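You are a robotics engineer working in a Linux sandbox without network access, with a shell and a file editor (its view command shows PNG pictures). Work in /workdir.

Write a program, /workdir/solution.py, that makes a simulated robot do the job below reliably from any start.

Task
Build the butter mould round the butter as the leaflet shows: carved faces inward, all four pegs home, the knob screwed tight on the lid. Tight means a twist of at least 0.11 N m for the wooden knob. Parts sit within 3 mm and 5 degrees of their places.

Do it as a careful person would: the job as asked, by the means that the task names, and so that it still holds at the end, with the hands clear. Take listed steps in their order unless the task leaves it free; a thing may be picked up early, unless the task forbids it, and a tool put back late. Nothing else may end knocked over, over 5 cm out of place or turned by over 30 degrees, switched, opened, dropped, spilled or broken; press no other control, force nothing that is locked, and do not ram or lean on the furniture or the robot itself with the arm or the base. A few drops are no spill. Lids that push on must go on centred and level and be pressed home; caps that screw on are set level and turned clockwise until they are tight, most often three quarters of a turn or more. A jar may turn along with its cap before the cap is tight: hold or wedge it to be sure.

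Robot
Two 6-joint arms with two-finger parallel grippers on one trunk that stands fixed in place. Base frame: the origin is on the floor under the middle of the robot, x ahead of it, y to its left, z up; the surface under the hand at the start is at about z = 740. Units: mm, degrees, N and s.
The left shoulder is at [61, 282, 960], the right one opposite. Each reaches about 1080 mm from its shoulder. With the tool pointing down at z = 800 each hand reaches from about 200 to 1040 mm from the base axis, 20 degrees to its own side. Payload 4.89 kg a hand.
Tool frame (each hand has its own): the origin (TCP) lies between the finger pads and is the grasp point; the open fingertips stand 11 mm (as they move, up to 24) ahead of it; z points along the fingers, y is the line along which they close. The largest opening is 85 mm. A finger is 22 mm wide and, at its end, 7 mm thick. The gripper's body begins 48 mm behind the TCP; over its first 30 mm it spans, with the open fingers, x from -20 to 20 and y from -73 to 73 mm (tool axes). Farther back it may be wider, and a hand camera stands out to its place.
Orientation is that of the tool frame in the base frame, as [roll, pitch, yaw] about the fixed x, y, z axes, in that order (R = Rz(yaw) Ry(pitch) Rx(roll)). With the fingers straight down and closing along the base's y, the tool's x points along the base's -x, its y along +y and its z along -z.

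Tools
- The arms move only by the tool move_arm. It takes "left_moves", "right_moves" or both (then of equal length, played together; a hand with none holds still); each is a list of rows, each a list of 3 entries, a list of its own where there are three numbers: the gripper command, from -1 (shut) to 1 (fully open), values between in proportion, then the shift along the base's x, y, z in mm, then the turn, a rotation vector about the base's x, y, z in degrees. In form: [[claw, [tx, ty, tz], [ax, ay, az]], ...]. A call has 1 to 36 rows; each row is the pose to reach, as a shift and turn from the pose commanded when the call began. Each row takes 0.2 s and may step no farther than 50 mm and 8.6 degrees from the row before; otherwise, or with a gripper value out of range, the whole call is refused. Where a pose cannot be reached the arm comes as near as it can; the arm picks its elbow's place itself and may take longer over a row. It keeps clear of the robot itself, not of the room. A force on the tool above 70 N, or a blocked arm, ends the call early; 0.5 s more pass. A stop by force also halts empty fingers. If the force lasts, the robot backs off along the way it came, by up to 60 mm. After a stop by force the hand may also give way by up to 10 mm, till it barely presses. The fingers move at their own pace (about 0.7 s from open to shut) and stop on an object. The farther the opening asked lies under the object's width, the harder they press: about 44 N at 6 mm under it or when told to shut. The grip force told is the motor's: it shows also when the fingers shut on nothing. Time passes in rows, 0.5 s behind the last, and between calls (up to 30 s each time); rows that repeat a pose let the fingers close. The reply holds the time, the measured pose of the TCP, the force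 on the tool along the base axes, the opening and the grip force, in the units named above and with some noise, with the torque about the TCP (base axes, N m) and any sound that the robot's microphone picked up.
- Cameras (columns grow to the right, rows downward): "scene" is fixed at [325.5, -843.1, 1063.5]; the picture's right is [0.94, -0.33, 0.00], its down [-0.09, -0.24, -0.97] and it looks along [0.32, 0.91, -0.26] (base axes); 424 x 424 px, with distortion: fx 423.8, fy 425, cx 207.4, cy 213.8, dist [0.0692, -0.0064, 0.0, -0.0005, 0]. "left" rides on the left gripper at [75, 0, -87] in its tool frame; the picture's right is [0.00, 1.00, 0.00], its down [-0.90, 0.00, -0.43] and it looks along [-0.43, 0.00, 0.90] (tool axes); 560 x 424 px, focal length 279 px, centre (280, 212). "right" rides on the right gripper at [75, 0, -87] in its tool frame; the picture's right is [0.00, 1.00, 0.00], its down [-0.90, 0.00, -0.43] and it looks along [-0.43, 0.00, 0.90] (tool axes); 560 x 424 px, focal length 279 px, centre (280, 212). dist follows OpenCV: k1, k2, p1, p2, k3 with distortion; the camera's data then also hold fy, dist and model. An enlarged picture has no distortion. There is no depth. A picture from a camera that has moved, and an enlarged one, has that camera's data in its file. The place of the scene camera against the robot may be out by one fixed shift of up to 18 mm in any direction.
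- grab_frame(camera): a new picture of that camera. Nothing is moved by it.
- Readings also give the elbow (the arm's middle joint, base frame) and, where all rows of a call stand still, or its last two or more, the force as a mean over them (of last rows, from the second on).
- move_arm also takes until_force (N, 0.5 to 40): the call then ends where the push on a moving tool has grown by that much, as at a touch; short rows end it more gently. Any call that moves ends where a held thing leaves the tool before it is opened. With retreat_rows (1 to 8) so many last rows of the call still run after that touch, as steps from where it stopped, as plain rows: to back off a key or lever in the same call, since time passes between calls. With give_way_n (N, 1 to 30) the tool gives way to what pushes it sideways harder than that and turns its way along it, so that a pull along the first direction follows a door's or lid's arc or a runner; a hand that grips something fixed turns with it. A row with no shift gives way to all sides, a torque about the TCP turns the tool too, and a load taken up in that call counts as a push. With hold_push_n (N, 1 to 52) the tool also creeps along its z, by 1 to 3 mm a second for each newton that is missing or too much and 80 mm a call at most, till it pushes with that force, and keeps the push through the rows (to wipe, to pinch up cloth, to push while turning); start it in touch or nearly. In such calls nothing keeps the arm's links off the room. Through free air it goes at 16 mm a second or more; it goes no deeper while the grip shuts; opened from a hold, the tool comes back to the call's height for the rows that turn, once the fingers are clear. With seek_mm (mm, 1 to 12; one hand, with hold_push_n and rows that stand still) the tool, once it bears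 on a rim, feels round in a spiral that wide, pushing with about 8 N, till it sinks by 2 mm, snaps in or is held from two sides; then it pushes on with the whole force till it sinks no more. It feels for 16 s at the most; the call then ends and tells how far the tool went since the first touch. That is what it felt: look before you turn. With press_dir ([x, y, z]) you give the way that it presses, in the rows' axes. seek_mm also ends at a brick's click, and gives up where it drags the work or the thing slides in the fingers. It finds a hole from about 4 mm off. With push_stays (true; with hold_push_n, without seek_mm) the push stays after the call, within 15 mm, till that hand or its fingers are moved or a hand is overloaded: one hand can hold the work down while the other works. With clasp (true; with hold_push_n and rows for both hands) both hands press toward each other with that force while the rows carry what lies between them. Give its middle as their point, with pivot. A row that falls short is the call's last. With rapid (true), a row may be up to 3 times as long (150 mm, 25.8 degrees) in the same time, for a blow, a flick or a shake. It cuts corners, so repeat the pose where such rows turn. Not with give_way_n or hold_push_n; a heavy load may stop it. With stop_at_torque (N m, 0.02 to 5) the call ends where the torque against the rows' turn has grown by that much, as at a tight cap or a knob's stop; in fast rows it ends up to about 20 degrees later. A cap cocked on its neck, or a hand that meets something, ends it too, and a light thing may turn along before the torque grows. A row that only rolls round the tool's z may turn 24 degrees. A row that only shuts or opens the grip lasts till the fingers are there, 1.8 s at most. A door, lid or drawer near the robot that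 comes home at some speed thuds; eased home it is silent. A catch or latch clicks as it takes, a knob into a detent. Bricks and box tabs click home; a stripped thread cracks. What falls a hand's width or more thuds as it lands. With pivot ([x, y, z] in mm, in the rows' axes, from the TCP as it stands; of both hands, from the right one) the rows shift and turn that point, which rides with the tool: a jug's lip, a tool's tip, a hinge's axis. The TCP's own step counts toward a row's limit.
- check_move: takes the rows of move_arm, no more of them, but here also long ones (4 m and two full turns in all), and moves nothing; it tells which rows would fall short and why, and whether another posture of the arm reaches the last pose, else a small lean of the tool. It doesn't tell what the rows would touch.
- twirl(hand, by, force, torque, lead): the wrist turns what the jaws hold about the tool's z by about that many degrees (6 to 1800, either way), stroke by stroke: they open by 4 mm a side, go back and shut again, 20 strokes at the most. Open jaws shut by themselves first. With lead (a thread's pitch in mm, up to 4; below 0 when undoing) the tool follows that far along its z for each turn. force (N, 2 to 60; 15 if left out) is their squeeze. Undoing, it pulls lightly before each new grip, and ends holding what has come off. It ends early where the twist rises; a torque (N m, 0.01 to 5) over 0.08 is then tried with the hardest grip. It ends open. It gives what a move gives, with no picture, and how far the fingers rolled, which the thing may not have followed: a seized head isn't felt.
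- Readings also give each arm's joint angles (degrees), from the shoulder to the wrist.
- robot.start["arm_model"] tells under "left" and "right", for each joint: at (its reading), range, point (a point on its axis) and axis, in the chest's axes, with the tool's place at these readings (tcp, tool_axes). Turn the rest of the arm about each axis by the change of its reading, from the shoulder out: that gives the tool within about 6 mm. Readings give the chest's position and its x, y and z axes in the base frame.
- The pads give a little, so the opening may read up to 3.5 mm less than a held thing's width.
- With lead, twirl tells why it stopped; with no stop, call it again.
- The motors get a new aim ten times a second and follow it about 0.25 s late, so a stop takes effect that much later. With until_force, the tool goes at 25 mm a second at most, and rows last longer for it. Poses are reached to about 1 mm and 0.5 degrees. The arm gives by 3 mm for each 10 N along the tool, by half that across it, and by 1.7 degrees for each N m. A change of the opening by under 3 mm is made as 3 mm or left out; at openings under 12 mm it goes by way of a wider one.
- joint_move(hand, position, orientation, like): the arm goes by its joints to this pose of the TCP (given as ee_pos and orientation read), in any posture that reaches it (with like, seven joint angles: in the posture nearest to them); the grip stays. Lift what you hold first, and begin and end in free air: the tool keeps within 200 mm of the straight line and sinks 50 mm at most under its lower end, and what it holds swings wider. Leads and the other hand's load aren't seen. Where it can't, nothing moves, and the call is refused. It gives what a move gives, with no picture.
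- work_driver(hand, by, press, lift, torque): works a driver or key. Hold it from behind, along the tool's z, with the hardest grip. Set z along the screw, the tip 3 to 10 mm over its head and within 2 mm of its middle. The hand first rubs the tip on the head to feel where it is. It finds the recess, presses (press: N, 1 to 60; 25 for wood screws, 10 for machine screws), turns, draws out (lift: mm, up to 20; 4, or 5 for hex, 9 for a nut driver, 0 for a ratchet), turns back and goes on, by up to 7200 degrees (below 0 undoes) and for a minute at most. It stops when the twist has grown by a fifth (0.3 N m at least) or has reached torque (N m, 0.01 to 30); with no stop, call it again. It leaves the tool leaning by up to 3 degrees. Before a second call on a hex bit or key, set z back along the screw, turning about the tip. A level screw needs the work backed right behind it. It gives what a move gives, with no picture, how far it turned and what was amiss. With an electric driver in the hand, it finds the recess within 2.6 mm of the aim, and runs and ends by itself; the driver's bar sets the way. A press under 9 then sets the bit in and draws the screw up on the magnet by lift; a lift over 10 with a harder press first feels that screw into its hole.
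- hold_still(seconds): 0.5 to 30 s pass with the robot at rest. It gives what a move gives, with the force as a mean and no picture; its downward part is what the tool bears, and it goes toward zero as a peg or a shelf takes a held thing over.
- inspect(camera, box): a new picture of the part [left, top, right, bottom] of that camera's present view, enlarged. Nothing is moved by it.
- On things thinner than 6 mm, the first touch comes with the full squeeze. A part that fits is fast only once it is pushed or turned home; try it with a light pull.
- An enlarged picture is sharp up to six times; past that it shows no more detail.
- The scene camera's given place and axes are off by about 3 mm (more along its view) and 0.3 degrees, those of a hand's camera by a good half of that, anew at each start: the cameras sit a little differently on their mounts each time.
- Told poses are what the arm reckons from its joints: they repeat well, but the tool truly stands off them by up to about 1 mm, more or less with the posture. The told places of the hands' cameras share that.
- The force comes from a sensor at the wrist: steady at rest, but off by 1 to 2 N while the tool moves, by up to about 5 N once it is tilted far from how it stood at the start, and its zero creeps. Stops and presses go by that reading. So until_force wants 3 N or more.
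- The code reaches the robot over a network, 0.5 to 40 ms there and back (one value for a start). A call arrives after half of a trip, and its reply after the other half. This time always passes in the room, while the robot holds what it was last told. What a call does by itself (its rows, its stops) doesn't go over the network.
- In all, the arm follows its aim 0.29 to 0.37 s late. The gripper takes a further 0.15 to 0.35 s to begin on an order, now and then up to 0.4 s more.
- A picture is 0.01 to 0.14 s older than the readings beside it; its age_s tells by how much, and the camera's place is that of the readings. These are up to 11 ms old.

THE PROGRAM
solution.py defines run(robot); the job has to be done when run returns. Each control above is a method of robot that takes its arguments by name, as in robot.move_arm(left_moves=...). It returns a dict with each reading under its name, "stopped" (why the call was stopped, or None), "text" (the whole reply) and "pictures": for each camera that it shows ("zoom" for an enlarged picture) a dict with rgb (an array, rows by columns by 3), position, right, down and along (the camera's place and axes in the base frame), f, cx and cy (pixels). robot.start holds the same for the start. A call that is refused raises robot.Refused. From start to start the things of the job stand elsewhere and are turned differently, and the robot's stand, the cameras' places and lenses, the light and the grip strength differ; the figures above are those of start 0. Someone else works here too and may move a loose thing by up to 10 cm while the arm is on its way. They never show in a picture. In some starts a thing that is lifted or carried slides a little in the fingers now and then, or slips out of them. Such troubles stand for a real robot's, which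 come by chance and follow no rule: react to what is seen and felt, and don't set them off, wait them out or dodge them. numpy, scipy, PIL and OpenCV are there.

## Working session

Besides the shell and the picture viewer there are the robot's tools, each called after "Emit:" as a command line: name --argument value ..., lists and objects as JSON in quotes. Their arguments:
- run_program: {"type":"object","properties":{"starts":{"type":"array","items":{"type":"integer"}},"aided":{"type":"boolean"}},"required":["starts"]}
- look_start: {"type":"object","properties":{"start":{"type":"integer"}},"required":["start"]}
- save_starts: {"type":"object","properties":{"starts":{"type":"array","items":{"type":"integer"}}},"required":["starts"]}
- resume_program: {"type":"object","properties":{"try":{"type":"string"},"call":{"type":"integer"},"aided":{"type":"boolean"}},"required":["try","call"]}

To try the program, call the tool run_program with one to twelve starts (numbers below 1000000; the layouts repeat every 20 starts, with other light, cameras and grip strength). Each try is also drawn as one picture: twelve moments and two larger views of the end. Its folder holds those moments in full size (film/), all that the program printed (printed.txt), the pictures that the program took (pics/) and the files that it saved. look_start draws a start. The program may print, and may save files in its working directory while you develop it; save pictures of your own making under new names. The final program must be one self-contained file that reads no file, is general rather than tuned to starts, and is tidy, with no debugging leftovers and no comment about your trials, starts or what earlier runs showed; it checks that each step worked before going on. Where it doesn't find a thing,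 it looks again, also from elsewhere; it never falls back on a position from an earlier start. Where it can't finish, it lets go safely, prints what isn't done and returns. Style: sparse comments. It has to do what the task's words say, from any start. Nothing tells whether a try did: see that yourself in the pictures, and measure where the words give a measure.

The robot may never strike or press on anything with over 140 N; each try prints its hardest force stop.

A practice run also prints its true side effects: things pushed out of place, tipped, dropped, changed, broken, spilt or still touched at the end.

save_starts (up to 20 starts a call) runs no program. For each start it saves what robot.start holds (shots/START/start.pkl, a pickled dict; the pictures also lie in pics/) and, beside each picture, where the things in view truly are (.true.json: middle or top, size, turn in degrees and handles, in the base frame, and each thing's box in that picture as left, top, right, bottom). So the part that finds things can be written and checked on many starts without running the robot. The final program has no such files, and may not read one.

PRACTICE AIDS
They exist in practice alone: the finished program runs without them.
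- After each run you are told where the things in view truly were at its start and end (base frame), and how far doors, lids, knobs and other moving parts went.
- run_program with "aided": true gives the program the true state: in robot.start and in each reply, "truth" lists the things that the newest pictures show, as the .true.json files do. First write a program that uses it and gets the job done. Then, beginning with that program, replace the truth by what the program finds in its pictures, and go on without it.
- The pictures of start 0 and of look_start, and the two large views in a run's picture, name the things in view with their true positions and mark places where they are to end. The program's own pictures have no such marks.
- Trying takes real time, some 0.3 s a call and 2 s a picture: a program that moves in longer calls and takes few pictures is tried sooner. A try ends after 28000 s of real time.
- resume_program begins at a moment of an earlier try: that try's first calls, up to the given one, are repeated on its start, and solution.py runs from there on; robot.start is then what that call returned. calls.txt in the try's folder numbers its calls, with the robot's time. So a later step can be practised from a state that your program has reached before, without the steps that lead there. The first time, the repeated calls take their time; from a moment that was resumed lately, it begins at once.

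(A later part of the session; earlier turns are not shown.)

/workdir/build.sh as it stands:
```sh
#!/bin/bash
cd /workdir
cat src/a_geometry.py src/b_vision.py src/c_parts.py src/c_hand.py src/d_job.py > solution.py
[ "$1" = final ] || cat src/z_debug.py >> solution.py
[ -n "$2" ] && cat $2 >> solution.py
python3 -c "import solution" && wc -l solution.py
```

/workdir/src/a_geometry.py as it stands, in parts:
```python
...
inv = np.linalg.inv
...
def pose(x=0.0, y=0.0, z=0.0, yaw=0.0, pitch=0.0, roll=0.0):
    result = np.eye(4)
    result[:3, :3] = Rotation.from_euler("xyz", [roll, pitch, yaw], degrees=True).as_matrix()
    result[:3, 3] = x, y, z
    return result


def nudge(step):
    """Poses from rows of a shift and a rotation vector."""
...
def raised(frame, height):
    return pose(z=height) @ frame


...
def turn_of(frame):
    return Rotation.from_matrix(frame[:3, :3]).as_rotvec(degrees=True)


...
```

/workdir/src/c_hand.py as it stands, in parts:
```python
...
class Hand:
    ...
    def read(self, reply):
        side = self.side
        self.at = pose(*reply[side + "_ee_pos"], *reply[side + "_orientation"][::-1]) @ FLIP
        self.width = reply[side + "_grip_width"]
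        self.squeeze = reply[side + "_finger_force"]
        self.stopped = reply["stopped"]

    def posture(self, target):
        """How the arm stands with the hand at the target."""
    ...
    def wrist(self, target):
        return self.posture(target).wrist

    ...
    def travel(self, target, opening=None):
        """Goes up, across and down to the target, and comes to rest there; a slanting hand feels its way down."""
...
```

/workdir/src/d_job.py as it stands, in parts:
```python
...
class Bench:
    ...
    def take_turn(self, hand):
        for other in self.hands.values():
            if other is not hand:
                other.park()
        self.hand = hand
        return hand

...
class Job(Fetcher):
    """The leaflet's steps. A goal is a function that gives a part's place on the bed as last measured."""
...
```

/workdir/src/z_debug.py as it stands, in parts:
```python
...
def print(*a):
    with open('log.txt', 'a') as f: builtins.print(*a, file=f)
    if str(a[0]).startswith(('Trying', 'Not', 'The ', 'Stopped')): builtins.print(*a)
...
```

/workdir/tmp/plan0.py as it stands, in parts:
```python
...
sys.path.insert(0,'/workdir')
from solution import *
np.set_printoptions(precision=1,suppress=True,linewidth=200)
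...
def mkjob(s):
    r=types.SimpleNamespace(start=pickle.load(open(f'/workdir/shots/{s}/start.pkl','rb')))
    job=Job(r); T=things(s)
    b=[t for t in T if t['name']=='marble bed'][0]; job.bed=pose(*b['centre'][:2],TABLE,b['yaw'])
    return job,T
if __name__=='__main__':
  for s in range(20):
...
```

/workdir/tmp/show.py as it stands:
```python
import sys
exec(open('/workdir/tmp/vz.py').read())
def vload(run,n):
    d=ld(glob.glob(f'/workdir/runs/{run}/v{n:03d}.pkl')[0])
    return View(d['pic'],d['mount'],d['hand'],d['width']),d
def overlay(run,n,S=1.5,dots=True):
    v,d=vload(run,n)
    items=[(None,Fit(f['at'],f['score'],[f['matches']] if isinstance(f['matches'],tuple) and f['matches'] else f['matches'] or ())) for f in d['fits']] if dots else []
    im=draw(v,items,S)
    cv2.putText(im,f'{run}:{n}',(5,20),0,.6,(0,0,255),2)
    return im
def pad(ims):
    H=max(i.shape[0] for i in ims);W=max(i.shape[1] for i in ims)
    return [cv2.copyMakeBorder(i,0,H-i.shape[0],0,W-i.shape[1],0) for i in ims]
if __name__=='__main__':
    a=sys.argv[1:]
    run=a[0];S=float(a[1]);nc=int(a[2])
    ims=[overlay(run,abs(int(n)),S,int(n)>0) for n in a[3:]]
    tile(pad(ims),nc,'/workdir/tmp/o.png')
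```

View /workdir/runs/033_start4/film.png

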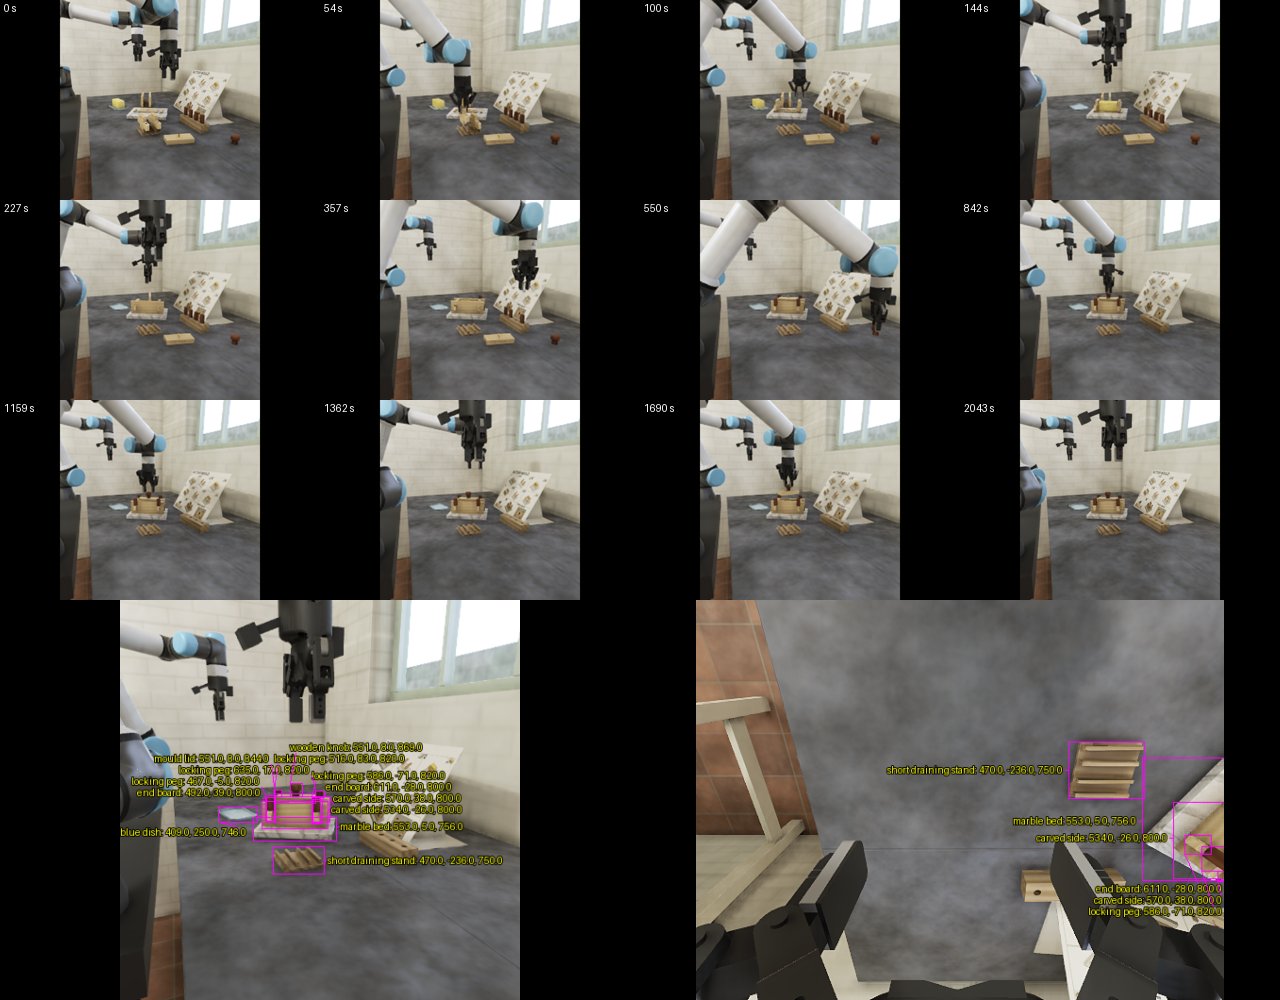

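```bash
cd /workdir; L=runs/033_start4/log.txt; sed -n "366,428p" $L | cut -c1-200; sed -n "760,790p" $L | cut -c1-200; grep -E "^ *(3[5-9][0-9]) " runs/033_start4/calls.txt | cut -c1-150 | head -50
```

```text
    end +1 [68.   0.4 -0.1] end -1 [-68.5   0.2  -0.6] butter [-0.5 -0.9 -0.1] side +1 [ 0.4 36.9  0.1] side -1 [ -0.3 -36.5 179.7] peg -1 -1 [-68.6 -50.4   0.7] peg +1 -1 [ 67.7 -50.8  -0.7] peg -1 +
> add_knob right t=532 call 326 real 1574
  view 59 t=537 call 329 right at [ 500.  -279.8 1080.3    0.1    0.2] w 85.1 ff 0.1 f 279
    detect KNOB 0.04/66@785,-205
  view 60 t=539 call 331 right at [ 700.5 -279.8 1080.     0.1    0.2] w 85.1 ff 0.1 f 279
    detect KNOB 0.82/55@755,-483 0.07/48@781,-202
> choose right t=539 call 331 real 1591
    plan 0 right [ 756.  -483.5  740.    -0.     0. ] direct True grip 11 w 35.5 lean 0 tilt 0
  view 61 t=544 call 334 right at [ 756.1 -483.2  827.9  -29.8    0.1] w 51.2 ff 0.0 f 804
    fit KNOB   0.84/49 d [ 0.2 -0.2  0.   0.   0.   0. ] err [-0.8  0.3  0. ] yaw 3.0 tilt 0
    feel short 0.2  off [ 0.1 -0.1  0.2] F [-0.6, 0.2, 0.6] call 336
    grip 0.0 -> w 35.3 ff 25.9
    !! call 339 t 551.1 move_arm ['heard: thud', 'stopped in row 4 (right hand): the held thing left the tool; the commanded pose is now the measured one'] 85.1 0.0
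Trying again: the knob slipped out of the fingers
> add_knob right t=552 call 340 real 1619
> survey right t=552 call 340 real 1619
  view 62 t=556 call 342 right at [ 817.1 -449.6 1030.  -150.9    0.2] w 85.1 ff 0.0 f 279
  view 63 t=560 call 344 right at [ 721.9 -422.5 1029.5  -60.7    0.3] w 84.8 ff 0.1 f 279
  view 64 t=563 call 346 right at [ 694.5 -517.9 1030.1   29.4    0.1] w 85.1 ff 0.0 f 279
  view 65 t=567 call 348 right at [ 790.4 -544.8 1030.1  119.4    0.3] w 84.8 ff 0.1 f 279
    search 0.82
    leads [ 756.1 -483.5  740.   -80.9    0. ] err [-0.9  0.5  0. ] yaw -76.9 tilt 0
> choose right t=567 call 348 real 1654
    plan 0 right [ 756.1 -483.5  740.   -80.9    0. ] direct True grip 2 w 35.5 lean 0 tilt 0
  view 66 t=577 call 351 right at [ 755.8 -483.2  828.2  -21.1    0.1] w 52.1 ff 0.0 f 799
    fit KNOB   0.81/49 d [ 0.  -0.1  0.   0.   0.   0. ] err [-0.9  0.4  0. ] yaw -76.9 tilt 0
    feel short 0.2  off [-0.2  0.1  0.2] F [-0.9, 0.2, 0.6] call 353
    grip 0.0 -> w 36.1 ff 25.8
  view 67 t=590 call 359 right at [553.5   3.8 939.9  30.7   0.1] w 36.1 ff 26.0 f 279
    fit KNOB   0.82/56 d [-0.  -0.  -0.2 -0.  -0.  -0. ] err [-1.  -0.5  0.2] yaw -77.3 tilt 0
    fit BED    0.89/78 d [-0.2 -0.2  0.   0.   0.  -0.1] err [-0.8 -0.3  0.2] yaw 0.2 tilt 0
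    fit LID    0.86/97 d [-0.3  0.3  0.   0.   0.   0.1] err [-0.5 -0.1  0.5] yaw -0.0 tilt 0
    feel short 0.3  off [ 0.3 -0.3  0.3] F [0.0, -0.2, -0.2] call 361
    feel short 14.2 STOP off [ 0.1  0.1 14.2] F [-0.3, -0.2, 1.8] call 362
    !! call 363 t 650.6 twirl ['fingers rolled: 720.0', 'strokes: 6'] 85.1 53.5
    !! call 365 t 704.5 twirl ['fingers rolled: 720.0', 'strokes: 6'] 85.1 53.5
    !! call 367 t 759.3 twirl ['fingers rolled: 720.0', 'strokes: 6'] 85.1 53.5
    !! call 369 t 773.8 twirl ['fingers rolled: 9.0', 'strokes: 2', 'stopped: the twist at the wrist rose to the torque asked for'] 85.1 52.4
    !! call 371 t 842.0 twirl ['fingers rolled: -691.0', 'strokes: 6'] 85.1 53.5
    !! call 373 t 921.0 twirl ['fingers rolled: -870.0', 'strokes: 6'] 85.1 53.5
    !! call 375 t 981.6 twirl ['fingers rolled: -690.0', 'strokes: 5', 'stopped: it has come off its thread and is still held'] 85.1 35.6
Trying again: the knob does not screw down tight
> add_knob right t=986 call 376 real 3253
  view 68 t=988 call 378 right at [553.3   4.3 939.9  31.3   0.3] w 35.6 ff 25.0 f 279
    fit KNOB   0.66/55 d [ 0.   0.  -4.8  0.  -0.  -0. ] err [-1.2 -1.2  1.6] yaw -14.7 tilt 0
    fit KNOB   0.85/55 d [ 1.   0.  -6.3  0.  -0.9 -0. ] err [ 0.  -0.5  0.1] yaw -14.7 tilt 0
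    fit BED    0.90/80 d [ 0.  -0.1 -0.   0.   0.   0. ] err [-0.7 -0.1  0.2] yaw 0.2 tilt 0
    fit LID    0.79/89 d [-0.1 -0.6  0.   0.   0.   2.1] err [-0.1 -0.6  0.5] yaw 0.1 tilt 0
  view 69 t=990 call 380 right at [552.1   3.9 946.7  33.1   0.8] w 35.6 ff 24.9 f 279
    fit KNOB   0.83/55 d [ 0.   0.  -0.2  0.  -0.   0. ] err [-0.6  0.1 -0.4] yaw -14.9 tilt 1
    fit BED    0.90/82 d [ 0.1  0.1  0.   0.   0.  -0. ] err [-0.9 -0.2  0.2] yaw 0.2 tilt 0
    fit LID    0.79/91 d [ 0.1 -0.   0.   0.   0.   0. ] err [-0.3 -0.6  0.5] yaw 0.1 tilt 0
    feel short 0.1  off [ 0.1 -0.2  0.1] F [-0.2, 0.1, -0.9] call 382
    feel short 14.0 STOP off [ 0.   0.1 14. ] F [-0.5, -0.2, 1.3] call 383
    !! call 384 t 1049.9 twirl ['fingers rolled: 720.0', 'strokes: 6'] 85.1 52.4
    !! call 386 t 1104.1 twirl ['fingers rolled: 720.0', 'strokes: 6'] 85.1 52.4
    !! call 388 t 1158.6 twirl ['fingers rolled: 720.0', 'strokes: 6'] 85.1 52.4
    !! call 390 t 1172.8 twirl ['fingers rolled: 14.0', 'strokes: 2', 'stopped: the twist at the wrist rose to the torque asked for'] 85.1 53.2
    !! call 392 t 1222.2 twirl ['fingers rolled: -331.0', 'strokes: 4', 'stopped: the grip shut on nothing'] 85.1 0.0
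    !! call 393 t 1223.2 move_arm ['stopped in row 3 (right hand): the held thing left the tool; the commanded pose is now the measured one'] 85.1 0.0
Trying again: the right arm was stopped: stopped in row 3 (right hand): the held thing left the tool; the commanded pose is now the measured one
> add_knob right t=1223 call 393 real 4177
> survey right t=1223 call 393 real 4178
    plan 5 right [302.8 172.2 762.6  52.5   0. ] direct True grip 0 w 35.5 lean 0 tilt 0
  view 154 t=1934 call 734 right at [302.8 172.2 850.9  52.3   0.1] w 51.2 ff 0.0 f 916
    fit KNOB   0.90/48 d [-0.6 -1.3  0.  -0.   0.   0. ] err [ 0.3 -0.2 -0.4] yaw 21.5 tilt 0
    feel short 0.4  off [-0.1  0.4  0.4] F [-1.0, 0.1, 0.3] call 736
    grip 0.0 -> w 35.6 ff 26.0
  view 155 t=1944 call 742 right at [546.3   2.4 939.9  31.3   0.1] w 35.6 ff 26.3 f 279
    fit KNOB   0.78/56 d [ 0.  -0.  -0.4 -0.  -0.  -0. ] err [-0.9  0.3 -1. ] yaw 21.3 tilt 0
    fit BED    0.93/82 d [0.1 0.1 0.  0.  0.  0. ] err [-1.  -0.3  0.2] yaw 0.2 tilt 0
    fit LID    0.47/76 d [ 0.4  0.2  0.   0.   0.  -0.1] err [ -1.8   0.3 -45.5] yaw -55.7 tilt 0
    fit LID    0.54/78 d [ 9.9  0.1  0.   0.   0.  -0.1] err [-10.1   4.9 -45.5] yaw -55.7 tilt 0
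    feel short -0.4  off [-0.2  0.4 -0.4] F [-0.8, -0.2, -0.9] call 744
    feel short 17.1 STOP off [ 0.   0.3 17.1] F [-0.4, 0.7, 0.7] call 745
  view 156 t=1953 call 748 right at [545.3   2.6 939.7  31.3   0.1] w 35.6 ff 25.0 f 279
    fit KNOB   0.73/56 d [ 0. -0.  0. -0. -0.  0.] err [-0.9 -0.5 -0.9] yaw 21.3 tilt 0
    fit BED    0.93/82 d [-0.1 -0.2  0.   0.   0.   0. ] err [-0.8 -0.2  0.2] yaw 0.2 tilt 0
    fit LID    0.46/76 d [ 0.4  0.2  0.   0.   0.  -0.1] err [ -0.7  -0.7 -45.5] yaw -55.7 tilt 0
    fit LID    0.55/78 d [10.   0.2 -0.   0.   0.  -0.2] err [ -9.1   4.  -45.5] yaw -55.8 tilt 0
    feel short -0.3  off [ 0.1  0.1 -0.3] F [-0.7, 0.1, -1.8] call 750
    feel short 16.9 STOP off [ 0.2  0.1 16.9] F [-1.1, 0.0, 0.7] call 751
    !! call 752 t 2012.1 twirl ['fingers rolled: 720.0', 'strokes: 6'] 85.1 53.2
    !! call 754 t 2027.5 twirl ['fingers rolled: 19.0', 'strokes: 2', 'stopped: the twist at the wrist rose to the torque asked for'] 85.1 53.5
    !! call 756 t 2030.9 twirl ['fingers rolled: 0.0', 'strokes: 0', 'stopped: the grip shut on nothing'] 85.1 0.0
Stopped: the knob does not screw down tight
> leave right t=2032 call 757 real 6763
> set_aside right t=2032 call 757 real 6763
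    put down at [ 341.7 -109.3  740.    30.     0. ] hand [ 342.  -109.2  784.6   30.     0. ]
  view 157 t=2039 call 762 right at [ 341.6 -109.1  829.5   30.1    0.2] w 0.0 ff 19.8 f 279
Not in place: lid, knob
real 6800
350 577.0 s move_arm
351 577.0 s inspect
352 578.2 s move_arm
353 579.8 s move_arm
354 581.9 s move_arm
355 583.1 s move_arm
356 584.5 s move_arm
357 588.4 s move_arm
358 589.6 s move_arm
359 589.6 s grab_frame
360 591.2 s move_arm
361 593.5 s move_arm
362 596.2 s move_arm
363 650.6 s twirl
364 651.6 s move_arm
365 704.5 s twirl
366 705.5 s move_arm
367 759.3 s twirl
368 760.3 s move_arm
369 773.8 s twirl
370 775.3 s move_arm
371 842.0 s twirl
372 846.6 s move_arm
373 921.0 s twirl
374 925.7 s move_arm
375 981.6 s twirl
376 986.2 s move_arm
377 987.8 s move_arm
378 987.8 s grab_frame
379 989.8 s move_arm
380 989.8 s grab_frame
381 991.5 s move_arm
382 993.7 s move_arm
383 996.4 s move_arm
384 1049.9 s twirl
385 1050.9 s move_arm
386 1104.1 s twirl
387 1105.1 s move_arm
388 1158.6 s twirl
389 1159.6 s move_arm
390 1172.8 s twirl
391 1174.0 s move_arm
392 1222.2 s twirl
393 1223.2 s move_arm
394 1224.6 s move_arm
395 1229.6 s move_arm
396 1231.0 s move_arm
397 1231.0 s grab_frame
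398 1234.5 s move_arm
399 1234.5 s grab_frame
```

```bash
cd /workdir; grep -h sunk runs/030_*/log.txt | tr '\n' ' '; L=runs/033_start17/log.txt; n=$(grep -n "end board slipped" $L | head -1 | cut -d: -f1); sed -n "$((n-3)),$((n+14))p" $L | cut -c1-190; echo ...; n=$(grep -n "knob slipped" $L | head -1 | cut -d: -f1); sed -n "$((n-5)),\$p" $L | grep -v "^  view.*f 279" | cut -c1-200 | head -120
```

```text
sunk 4.5 sunk 5.199999999999932 sunk 5.2999999999999545 sunk 6.399999999999977 sunk 1.5 sunk 6.5 sunk 6.0 sunk 5.5     feel short -0.1  off [ 0.1  0.5 -0.1] F [0.0, -0.4, 0.5] call 50
    grip 0.0 -> w 15.9 ff 33.2
    !! call 53 t 88.9 move_arm ['heard: thud', 'stopped in row 3 (right hand): the held thing left the tool; the commanded pose is now the measured one'] 85.1 0.0
Trying again: the end board slipped out of the fingers
> add_end right -1 t=90 call 54 real 267
> survey right t=90 call 54 real 267
  view 15 t=92 call 56 right at [ 640.8 -225.7 1030.1 -133.2    0.2] w 85.1 ff 0.1 f 279
  view 16 t=96 call 58 right at [ 542.3 -228.8 1029.8  -43.1    0.2] w 85.1 ff 0.1 f 279
  view 17 t=99 call 60 right at [ 545.6 -327.8 1030.4   46.6    0.2] w 85.1 ff 0.1 f 279
  view 18 t=103 call 62 right at [ 644.1 -324.6 1030.2  136.7    0.1] w 85.1 ff 0.0 f 279
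    search
    leads
  view 19 t=112 call 64 right at [ 499.5 -280.2 1079.6   -0.     0.2] w 85.1 ff 0.1 f 279
    detect END 0.85/39@548,38 0.54/252@743,-260 0.47/241@677,-257
  view 20 t=116 call 66 right at [ 699.9 -280.1 1079.5    0.1    0.3] w 85.1 ff 0.0 f 279
    detect END 0.44/241@771,-208 0.42/244@761,-147 0.32/248@753,-70
  view 21 t=120 call 68 right at [ 819.7 -400.1 1080.2   -0.     0.1] w 85.1 ff 0.1 f 279
    detect END 0.45/237@783,-226 0.42/187@777,-167 0.42/228@706,-277 0.33/267@1080,-364 0.28/267@1077,-490 0.08/231@786,-707
...
    grip 0.0 -> w 35.9 ff 32.5
> set_aside right t=755 call 431 real 2120
    put down at [ 502.5 -400.4  740.   165.     0. ] hand [ 489.9 -397.   778.4  -15.    50. ]
    !! call 432 t 786.6 move_arm ['heard: thud'] 85.1 31.1
    !! call 433 t 787.1 move_arm ['stopped in row 1 (right hand): the held thing left the tool; the commanded pose is now the measured one'] 85.1 0.0
Trying again: the knob slipped out of the fingers
> add_knob right t=788 call 434 real 2235
> survey right t=788 call 434 real 2235
    search 0.77
    leads [ 410.3 -328.5  759.1  -18.5   92.1] err [0.3 0.5 0.4] yaw -89.5 tilt 90
> choose right t=806 call 443 real 2283
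    plan 71 right [ 410.3 -328.5  759.1  -18.5   92.1] direct False grip 72 w 35.5 lean 50 tilt 42
Trying again: the right arm cannot reach its place
> add_knob right t=824 call 453 real 2322
> survey right t=824 call 453 real 2322
    search 0.77
    leads [ 410.1 -328.2  757.9  -18.7   90. ] err [ 0.1  0.9 -0.1] yaw -89.7 tilt 90
> choose right t=840 call 461 real 2371
    plan 77 right [ 410.1 -328.2  757.9  -18.7   90. ] direct False grip 18 w 35.5 lean 50 tilt 40
    feel short 153.1  off [ -0.5  -0.1 153.1] F [-1.2, 1.3, 1.2] call 463
Trying again: the right hand met something on its way down
> add_knob right t=848 call 463 real 2388
> survey right t=848 call 463 real 2388
    search 0.80
    leads [ 410.  -328.6  757.9  -19.    90. ] err [ 0.1  0.6 -0.1] yaw -90.0 tilt 90
> choose right t=874 call 475 real 2447
    plan 110 right [ 410.  -328.6  757.9  -19.    90. ] direct False grip 72 w 35.5 lean 50 tilt 40
    feel short 150.4  off [  0.2   0.3 150.4] F [-1.5, 1.5, 1.1] call 477
Trying again: the right hand met something on its way down
> add_knob right t=886 call 477 real 2474
> survey right t=886 call 477 real 2474
    search 0.83
    leads [ 410.  -328.1  757.9  -18.    90. ] err [-0.   0.7 -0.1] yaw -89.0 tilt 90
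> choose right t=904 call 487 real 2531
    plan 117 right [ 410.  -328.1  757.9  -18.    90. ] direct False grip 18 w 35.5 lean 50 tilt 40
    feel short 154.8  off [ -0.3  -0.4 154.8] F [-1.0, 1.2, 0.9] call 489
Trying again: the right hand met something on its way down
> add_knob right t=914 call 489 real 2552
> survey right t=914 call 489 real 2552
    search 0.79
    leads [ 409.9 -328.4  757.8  -19.    89.9] err [-0.1  0.8 -0.1] yaw 90.0 tilt 90
> choose right t=939 call 501 real 2616
    plan 123 right [ 409.9 -328.4  757.8  -19.    89.9] direct False grip 120 w 35.5 lean 100 tilt 10
  view 118 t=952 call 504 right at [ 395.  -323.6  825.1  -18.8   10.3] w 49.2 ff 0.1 f 946
    fit KNOB   0.78/73 d [-0.4 -0.4  0.   0.  -0.   0.6] err [-0.4  0.4 -0.1] yaw -89.4 tilt 90
    feel short 0.6  off [ 0.1 -0.1  0.6] F [0.1, -1.0, 0.7] call 506
    grip 0.0 -> w 35.9 ff 32.4
> set_aside right t=959 call 509 real 2662
    put down at [ 403.  -521.1  751.6  -45.    75. ] hand [ 389.5 -507.6  774.7  -45.    25. ]
    fit KNOB   0.79/77 d [ 0.  0.  0.  0. -0.  0.] err [0.5 0.4 0.6] yaw 71.8 tilt 75
    fit KNOB   0.86/77 d [ 1.1  0.  -1.2  0.  -0.6  0. ] err [ 0.9 -0.1 -1. ] yaw 71.8 tilt 75
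    feel short -0.4  off [ 0.1 -0.1 -0.4] F [1.5, -1.7, 0.5] call 515
    feel short 12.6 STOP off [-0.3  0.2 12.6] F [1.4, -1.5, 1.0] call 516
    grip 46.5 -> w 46.2 ff 0.2
> choose right t=976 call 518 real 2720
    plan 66 right [ 403.  -521.1  751.6  -45.    75. ] direct False grip 72 w 35.5 lean 50 tilt 25
Trying again: the right arm cannot reach its place
> add_knob right t=988 call 530 real 2751
> survey right t=988 call 530 real 2751
    search 0.78
    leads [ 403.  -519.5  751.4  -44.4   72.3] err [1.1 1.1 0.1] yaw 72.6 tilt 74
> choose right t=1004 call 539 real 2797
    plan 102 left [ 403.  -519.5  751.4  -44.4   72.3] direct False grip 30 w 35.5 lean 35 tilt 37
    feel short 151.2  off [ -0.2   0.4 151.2] F [-0.8, -2.3, 1.6] call 543
Trying again: the left hand met something on its way down
> add_knob left t=1021 call 543 real 2838
> survey left t=1021 call 543 real 2838
    search 0.77
    leads [ 403.  -520.7  752.8  -46.8   77.7] err [ 1.3  0.8 -0.2] yaw 70.2 tilt 74
> choose right t=1053 call 558 real 2928
    plan 84 right [ 403.  -520.7  752.8  -46.8   77.7] direct False grip 42 w 35.5 lean 20 tilt 58
Stopped: the right arm cannot reach its place
> leave right t=1068 call 568 real 2961
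Not in place: knob
real 2971
```

```bash
cd /workdir; L=runs/033_start17/log.txt; sed -n "60,100p" $L | cut -c1-170; n=$(grep -n "knob slipped" $L | head -1 | cut -d: -f1); sed -n "$((n-26)),$((n-4))p" $L | cut -c1-190; ls runs/033_start17 | grep -v pkl; sed -n '425,455p' runs/033_start17/calls.txt
```

```text
  view 19 t=112 call 64 right at [ 499.5 -280.2 1079.6   -0.     0.2] w 85.1 ff 0.1 f 279
    detect END 0.85/39@548,38 0.54/252@743,-260 0.47/241@677,-257
  view 20 t=116 call 66 right at [ 699.9 -280.1 1079.5    0.1    0.3] w 85.1 ff 0.0 f 279
    detect END 0.44/241@771,-208 0.42/244@761,-147 0.32/248@753,-70
  view 21 t=120 call 68 right at [ 819.7 -400.1 1080.2   -0.     0.1] w 85.1 ff 0.1 f 279
    detect END 0.45/237@783,-226 0.42/187@777,-167 0.42/228@706,-277 0.33/267@1080,-364 0.28/267@1077,-490 0.08/231@786,-707
  view 22 t=126 call 70 right at [ 560.2  -19.6 1080.2   -0.     0.1] w 85.1 ff 0.2 f 279
    detect END 0.96/40@546,28 0.58/179@656,280 0.55/236@697,235
  view 23 t=131 call 72 right at [ 560.  -500.7 1080.4   -0.     0.1] w 85.1 ff 0.1 f 279
    detect END 0.49/256@673,-281 0.48/83@757,-273 0.46/162@707,-794 0.38/228@760,-357 0.36/165@840,-325
  view 24 t=136 call 74 right at [ 450.2 -420.3 1039.8  -70.1    0.2] w 85.1 ff 0.0 f 279
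    detect END 0.42/244@658,-286 0.22/234@656,-322
  view 25 t=139 call 76 right at [ 620.1 -419.6 1039.7  -70.1    0.2] w 85.1 ff 0.0 f 279
    detect END 0.51/124@552,-742 0.00/24@499,-664
  view 26 t=142 call 78 right at [ 780.2 -419.6 1039.8  -70.     0.2] w 85.1 ff 0.0 f 279
    detect END 0.25/238@1071,-461 0.16/18@1051,-528 0.15/241@1057,-411
  view 27 t=147 call 80 right at [ 449.6 -160.3 1040.   -70.1    0.2] w 85.1 ff 0.0 f 279
    detect END 0.44/23@699,-272 0.38/88@658,-243 0.32/231@603,-213 0.12/14@324,-420
  view 28 t=150 call 82 right at [ 620.1 -159.7 1039.8  -70.     0.2] w 85.1 ff 0.1 f 279
    detect END 0.50/21@870,-273 0.48/249@760,-232 0.39/244@752,-174 0.34/184@626,-212
  view 29 t=154 call 84 right at [ 779.9 -159.9 1039.7  -70.     0.2] w 85.1 ff 0.0 f 279
    detect END 0.58/180@784,-176 0.54/169@775,-81 0.51/185@736,-231 0.44/232@706,-289
> survey right t=154 call 84 real 480
  view 30 t=158 call 86 right at [ 747.2 -207.9 1030.5 -132.     0.2] w 85.1 ff 0.1 f 279
  view 31 t=162 call 88 right at [ 647.7 -213.5 1029.9  -42.2    0.2] w 85.1 ff 0.1 f 279
  view 32 t=165 call 90 right at [ 653.2 -312.1 1030.6   47.9    0.1] w 85.1 ff 0.1 f 279
  view 33 t=168 call 92 right at [ 751.8 -306.9 1030.1  137.9    0.3] w 85.1 ff 0.0 f 279
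    search
    leads
> survey right t=168 call 92 real 534
  view 34 t=182 call 95 right at [ 485.5 -206.6 1030.3 -130.1    0.2] w 85.1 ff 0.0 f 279
  view 35 t=186 call 97 right at [ 386.5 -214.9 1029.8  -40.1    0.2] w 85.1 ff 0.0 f 279
  view 36 t=189 call 99 right at [ 394.9 -313.1 1029.9   49.9    0.1] w 85.1 ff 0.0 f 279
  view 37 t=193 call 101 right at [ 493.  -305.3 1030.2  139.8    0.1] w 85.1 ff 0.1 f 279
    search 0.79
    leads [ 414.8 -256.6  748.   -56.1   90. ] err [-0.1  0.5  0. ] yaw -82.1 tilt 90
> choose right t=193 call 101 real 602
    plan 93 right [ 414.8 -256.6  748.   -56.1   90. ] direct False grip 25 w 56 lean 30 tilt 60
    feel short -0.1  off [ 0.  -0.4 -0.1] F [-2.9, -0.1, 2.5] call 104
  view 38 t=210 call 106 right at [ 348.7 -158.7  780.6  123.9   60.1] w 70.3 ff 0.0 f 515
    fit END    0.82/241 d [ 0.6 -1.4  0.   0.  -0.  -0.1] err [ 0.4 -0.9  0. ] yaw -82.2 tilt 90
    detect KNOB 0.31/57@312,-249 0.11/58@847,-130 0.08/57@842,-48
  view 88 t=690 call 403 right at [ 779.9 -160.  1040.3  -69.9    0.1] w 85.1 ff 0.0 f 279
    detect KNOB 0.13/42@864,-151 0.11/35@803,-146 0.07/61@893,-334 0.06/56@982,-184 0.04/36@715,-179 0.00/15@653,-62
> survey right t=690 call 403 real 1946
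  view 89 t=693 call 405 right at [ 747.1 -208.2 1030.5 -132.2    0.1] w 85.1 ff 0.1 f 279
  view 90 t=697 call 407 right at [ 648.3 -213.2 1029.5  -41.9    0.2] w 85.1 ff 0.1 f 279
  view 91 t=700 call 409 right at [ 653.6 -312.1 1030.3   47.9    0.2] w 85.1 ff 0.1 f 279
  view 92 t=704 call 411 right at [ 752.2 -306.9 1029.8  138.     0.1] w 85.1 ff 0.1 f 279
    search 0.59
  view 93 t=719 call 414 right at [ 397.9 -418.7 1030.2 -166.2    0.3] w 85.1 ff 0.0 f 279
  view 94 t=723 call 416 right at [ 313.1 -367.4 1029.9  -76.3    0.4] w 85.1 ff 0.0 f 279
  view 95 t=728 call 420 right at [ 262.1 -451.8 1030.7   13.6    0.1] w 85.1 ff 0.0 f 279
  view 96 t=732 call 422 right at [ 345.9 -503.  1030.2  103.6    0.4] w 85.1 ff 0.0 f 279
    search 0.81
    leads [ 270.4 -269.1  757.9 -140.8   90. ] err [ 0.1  0.9 -0.1] yaw -89.8 tilt 90
> choose right t=732 call 422 real 2062
    plan 80 right [ 270.4 -269.1  757.9 -140.8   90. ] direct False grip 18 w 35.5 lean 50 tilt 40
    feel short 0.5  off [-0.4 -0.1  0.5] F [-1.1, -2.9, 1.9] call 424
  view 97 t=748 call 426 right at [ 325.4 -224.   810.9   39.2   39.6] w 49.2 ff 0.1 f 946
    fit KNOB   0.77/73 d [-0.3 -0.4  0.  -0.  -0.   0.4] err [-0.2  0.6 -0.1] yaw -89.4 tilt 90
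    feel short -0.1  off [-0.  -0.1 -0.1] F [-0.8, -2.8, 2.4] call 428
    grip 0.0 -> w 35.9 ff 32.5
> set_aside right t=755 call 431 real 2120
calls.txt
film
film.png
log.txt
pics
printed.txt
solution.py
425 747.8 s move_arm
426 747.8 s inspect
427 749.0 s move_arm
428 751.0 s move_arm
429 752.8 s move_arm
430 754.0 s move_arm
431 755.4 s move_arm
432 786.6 s move_arm
433 787.1 s move_arm
434 787.9 s move_arm
435 793.1 s move_arm
436 795.7 s move_arm
437 795.7 s grab_frame
438 799.2 s move_arm
439 799.2 s grab_frame
440 802.7 s move_arm
441 802.7 s grab_frame
442 806.2 s move_arm
443 806.2 s grab_frame
444 816.8 s move_arm
445 817.6 s move_arm
446 818.4 s move_arm
447 819.1 s move_arm
448 820.0 s move_arm
449 820.7 s move_arm
450 821.5 s move_arm
451 822.3 s move_arm
452 823.1 s move_arm
453 823.9 s move_arm
454 829.9 s move_arm
455 829.9 s grab_frame
```

```bash
cd /workdir; python3 tmp/show.py 033_start17 1.0 2 15 16 17 18; python3 - <<'E'
import pickle
d=pickle.load(open('/workdir/runs/033_start17/v017.pkl','rb'))
for t in d['truth']: print(t['name'],t['centre'],t['yaw'],t['tilt'])
E
```

```text
marble bed [609.0, 7.0, 756.0] 164.0 0
end board [394.0, -226.0, 748.0] -154.0 90
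carved side [676.0, 321.0, 785.0] -115.0 0
end board [544.0, 27.0, 800.0] 164.0 0
carved side [726.0, 298.0, 785.0] -115.0 0
locking peg [720.0, -183.0, 785.0] -90.0 0
locking peg [720.0, -231.0, 785.0] -90.0 0
locking peg [720.0, -279.0, 785.0] -90.0 0
locking peg [720.0, -327.0, 785.0] -90.0 0
cold butter [496.0, 274.0, 771.0] -72.0 0
mould lid [771.0, -441.0, 757.0] 25.0 0
wooden knob [285.0, -258.0, 758.0] -51.0 90
short draining stand [620.0, -269.0, 750.0] -73.0 0
peg block [720.0, -255.0, 760.0] -90.0 0
blue dish [496.0, 274.0, 746.0] -72.0 0
leaflet [872.0, -132.0, 873.0] -86.0 0
```

View /workdir/tmp/o.png

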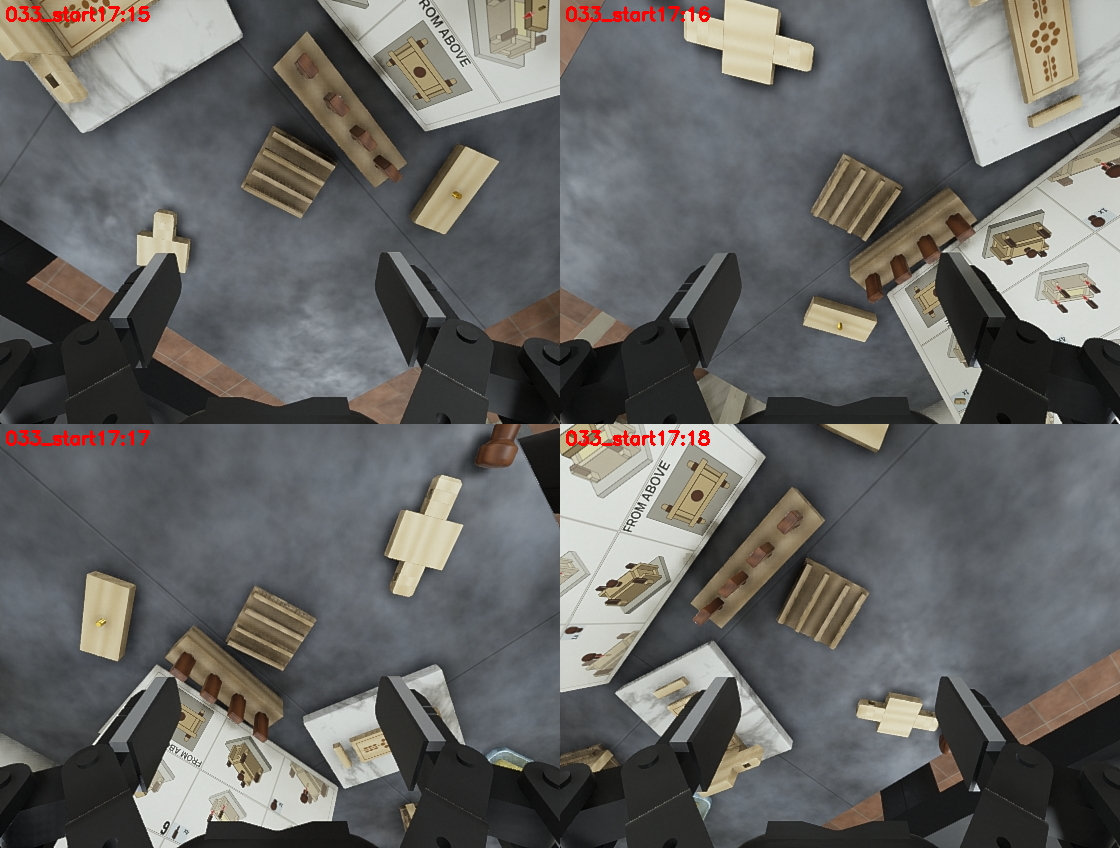

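```bash
cd /workdir; cat > tmp/x2.py <<'E'

def run(robot):
    rng = np.random.default_rng(1)
    job = Job(robot); out = []
    hand = job.take_turn(job.hands['right'])
    hand.travel(pose(560, -300, 1030), 85)
    def rows_of(poses): return [[1.0, (at[:3, 3] - hand.aim[:3, 3]).tolist(), turn_of(at @ inv(hand.aim)).tolist()] for at in poses]
    t0 = time.time()
    while len(out) < 500 and time.time() - t0 < 400:
        az, tilt = rng.uniform(0, 360), rng.uniform(0, 63)
        T = pose(rng.uniform(260, 850), rng.uniform(-620, 300), 775, az, tilt) @ pose(yaw=rng.uniform(0, 360))
        if hand.posture(raised(T, 190)).stretch > 840 or abs(hand.wrist(T)) > 165: continue
        start = hand.aim; above = raised(T, 190)
        b, a = hand.posture(start), hand.posture(above)
        turn = a.heading + a.wrist - b.heading - b.wrist
        lean = turn_of(pose(yaw=-turn) @ above @ inv(start)); poses = []
        for s in np.arange(1, 7) / 6:
            at = pose(yaw=turn * s) @ nudge(np.r_[0, 0, 0, lean * s]) @ start; at[:3, 3] = start[:3, 3] + (above - start)[:3, 3] * s; poses.append(at)
        poses += [raised(T, 95), T]
        try: r = robot.check_move(right_moves=rows_of(poses))
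        except robot.Refused as e: r = dict(text='REFUSED %s' % e)
        out.append((T, {k: v for k, v in r.items() if k != 'pictures'}))
    pickle.dump(out, open('reach.pkl', 'wb'))
    builtins.print(len(out), time.time() - t0)
E
./build.sh debug tmp/x2.py
```

```text
1823 solution.py
```

Emit:
run_program --starts '[17]' --aided true

```text
start 17: the program ran to its end; ended at 14 s after 502 calls; force stops 0; side effects: none; picture: runs/034_start17/film.png
truly, at the start (base frame, mm): marble bed middle [609.0, 7.0, 756.0], turned 164.0 degrees; end board middle [593.0, -277.0, 785.0], turned 17.0 degrees; carved side middle [676.0, 321.0, 785.0], turned -115.0 degrees; end board middle [647.0, -260.0, 785.0], turned 17.0 degrees; carved side middle [726.0, 298.0, 785.0], turned -115.0 degrees; locking peg middle [720.0, -183.0, 785.0], turned -90.0 degrees; locking peg middle [720.0, -231.0, 785.0], turned -90.0 degrees; locking peg middle [720.0, -279.0, 785.0], turned -90.0 degrees; locking peg middle [720.0, -327.0, 785.0], turned -90.0 degrees; cold butter middle [496.0, 274.0, 771.0], turned -72.0 degrees; mould lid middle [771.0, -441.0, 757.0], turned 25.0 degrees; wooden knob middle [441.0, -262.0, 759.0], turned -156.0 degrees; long draining stand middle [701.0, 309.0, 750.0], turned -115.0 degrees; blue dish middle [496.0, 274.0, 746.0], turned -72.0 degrees; short draining stand middle [620.0, -269.0, 750.0], turned -73.0 degrees; peg block middle [720.0, -255.0, 760.0], turned -90.0 degrees
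truly, at the end (base frame, mm): marble bed middle [609.0, 7.0, 756.0], turned 164.0 degrees; end board middle [593.0, -277.0, 785.0], turned 17.0 degrees; carved side middle [676.0, 321.0, 785.0], turned -115.0 degrees; end board middle [647.0, -260.0, 785.0], turned 17.0 degrees; carved side middle [726.0, 298.0, 785.0], turned -115.0 degrees; locking peg middle [720.0, -183.0, 785.0], turned -90.0 degrees; locking peg middle [720.0, -231.0, 785.0], turned -90.0 degrees; locking peg middle [720.0, -279.0, 785.0], turned -90.0 degrees; locking peg middle [720.0, -327.0, 785.0], turned -90.0 degrees; cold butter middle [496.0, 274.0, 771.0], turned -72.0 degrees; mould lid middle [771.0, -441.0, 757.0], turned 25.0 degrees; wooden knob middle [441.0, -262.0, 759.0], turned -156.0 degrees; short draining stand middle [620.0, -269.0, 750.0], turned -73.0 degrees; peg block middle [720.0, -255.0, 760.0], turned -90.0 degrees; leaflet middle [872.0, -132.0, 873.0], turned -86.0 degrees; blue dish middle [496.0, 274.0, 746.0], turned -72.0 degrees
500 118.74326610565186
```

```bash
cd /workdir; cat > tmp/e9.py <<'E'
exec(open('/workdir/tmp/plan0.py').read().split("if __name__")[0])
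import re
job,T=mkjob(17); h=job.hands['right']
D=pickle.load(open('/workdir/runs/034_start17/reach.pkl','rb'))
C=collections.Counter(re.sub(r'-?[\d.]+','#',r['text']) for T,r in D)
for k,v in C.most_common(14): print(v,repr(k[:420]))
print(D[0][1].keys())
E
python3 tmp/e9.py; python3 - <<'E'
import pickle
s=pickle.load(open('/workdir/shots/17/start.pkl','rb'))
for j in s['arm_model']['right']['joints'] if 'joints' in s['arm_model']['right'] else s['arm_model']['right'].items(): print(j)
print({k:v for k,v in s['arm_model']['right'].items() if k!='joints'})
E
```

```text
('at', [-3.67, -4.39, 0.0, 108.92, 104.54, 89.99, -3.66])
('range', [[-170.0, 170.0], [-95.0, 112.0], [0.0, 0.0], [2.0, 164.0], [-66.0, 273.0], [-170.0, 170.0], [-175.0, 175.0]])
('point', [[60.0, -420.0, 0.0], [68.8, -282.3, 0.0], [68.8, -282.3, 0.0], [28.0, -410.9, 423.8], [406.7, -435.2, 325.4], [414.8, -308.5, 325.4], [514.6, -314.9, 225.4]])
('axis', [[0.0, 0.0, 1.0], [0.064, 0.9979, 0.0], [0.0, 0.0, 0.0], [0.064, 0.9979, 0.0], [-0.064, -0.9979, 0.0], [-0.9979, 0.064, -0.0002], [0.0002, 0.0002, -1.0]])
('slides', [False, False, False, False, False, False, False])
('tcp', [514.6, -314.8, 83.4])
('tool_axes', [[-1.0, 0.0002, -0.0002], [0.0002, 1.0, 0.0002], [0.0002, 0.0002, -1.0]])
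{'at': [-3.67, -4.39, 0.0, 108.92, 104.54, 89.99, -3.66], 'range': [[-170.0, 170.0], [-95.0, 112.0], [0.0, 0.0], [2.0, 164.0], [-66.0, 273.0], [-170.0, 170.0], [-175.0, 175.0]], 'point': [[60.0, -420.0, 0.0], [68.8, -282.3, 0.0], [68.8, -282.3, 0.0], [28.0, -410.9, 423.8], [406.7, -435.2, 325.4], [414.8, -308.5, 325.4], [514.6, -314.9, 225.4]], 'axis': [[0.0, 0.0, 1.0], [0.064, 0.9979, 0.0], [0.0, 0.0, 0.0], [0.064, 0.9979, 0.0], [-0.064, -0.9979, 0.0], [-0.9979, 0.064, -0.0002], [0.0002, 0.0002, -1.0]], 'slides': [False, False, False, False, False, False, False], 'tcp': [514.6, -314.8, 83.4], 'tool_axes': [[-1.0, 0.0002, -0.0002], [0.0002, 1.0, 0.0002], [0.0002, 0.0002, -1.0]]}
```

```bash
cd /workdir; python3 tmp/e9.py 2>&1 | head -40
```

```text
(no output)
```

```bash
cd /workdir; ls -la runs/034_start17; cat tmp/e9.py | head -3; python3 -X faulthandler tmp/e9.py; echo rc $?
```

```text
total 2920
drwxr-xr-x  4 agent agent    4096 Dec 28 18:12 .
drwxr-xr-x 73 agent agent    4096 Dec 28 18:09 ..
-rw-r--r--  1 agent agent   10622 Jan  1  1970 calls.txt
drwxr-xr-x  2 agent agent    4096 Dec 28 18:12 film
-rw-r--r--  1 agent agent  851372 Jan  1  1970 film.png
-rw-r--r--  1 agent agent     171 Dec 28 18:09 log.txt
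drwxr-xr-x  2 agent agent    4096 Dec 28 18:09 pics
-rw-r--r--  1 agent agent      23 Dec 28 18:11 printed.txt
-rw-r--r--  1 agent agent 1294940 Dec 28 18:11 reach.pkl
-rw-r--r--  1 agent agent   85989 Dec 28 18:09 solution.py
-rw-r--r--  1 agent agent  713234 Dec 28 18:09 v001.pkl
exec(open('/workdir/tmp/plan0.py').read().split("if __name__")[0])
import re
job,T=mkjob(17); h=job.hands['right']
rc 0
```

```bash
cd /workdir; rm -f log.txt; sed -i 's/^from solution import \*/from solution import *\nfrom builtins import print/' tmp/plan0.py; python3 tmp/e9.py
```

```text
437 'every row is in reach'
20 'right hand would fall short: row #, #, # (row #: joint # at its end (# is at the shoulder); short by # mm and # degrees; another posture of the arm reaches the last pose)'
10 "right hand would fall short: row #, # (row #: the arm would meet the robot's body; short by # mm and # degrees; another posture of the arm reaches the last pose)"
6 "right hand would fall short: row #, #, # (row #: the arm would meet the robot's body; short by # mm and # degrees; no clear posture reaches the last pose from here; it does with the tool turned by [#, #, #] degrees about the base axes)"
5 "right hand would fall short: row # (row #: the arm would meet the robot's body; short by # mm and # degrees; no clear posture reaches the last pose from here; it does with the tool turned by [#, #, #] degrees about the base axes)"
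4 'right hand would fall short: row #, #, # (row #: the arm would meet the other arm; short by # mm and # degrees; no clear posture reaches the last pose from here; it does with the tool turned by [#, #, #] degrees about the base axes)'
3 'right hand would fall short: row #, # (row #: joint # at its end (# is at the shoulder); short by # mm and # degrees; another posture of the arm reaches the last pose)'
3 'right hand would fall short: row #, #, #, # (row #: joint # at its end (# is at the shoulder); short by # mm and # degrees; another posture of the arm reaches the last pose)'
2 "right hand would fall short: row #, # (row #: the arm would meet the robot's body; short by # mm and # degrees; no clear posture reaches the last pose from here; it does with the tool turned by [#, #, #] degrees about the base axes)"
2 "right hand would fall short: row #, #, # (row #: the arm would meet the robot's body; short by # mm and # degrees; another posture of the arm reaches the last pose)"
2 'right hand would fall short: row #, #, # (row #: joint # at its end (# is at the shoulder); short by # mm and # degrees; no clear posture reaches the last pose from here; it does with the tool turned by [#, #, #] degrees about the base axes)'
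2 "right hand would fall short: row # (row #: the arm would meet the robot's body; short by # mm and # degrees; another posture of the arm reaches the last pose)"
1 'right hand would fall short: row # (row #: joint # at its end (# is at the shoulder); short by # mm and # degrees; another posture of the arm reaches the last pose)'
1 'right hand would fall short: row #, #, # (row #: the arm would meet the other arm; short by # mm and # degrees; another posture of the arm reaches the last pose)'
dict_keys(['stopped', 'text', 'right hand would fall short', 'truth'])
```

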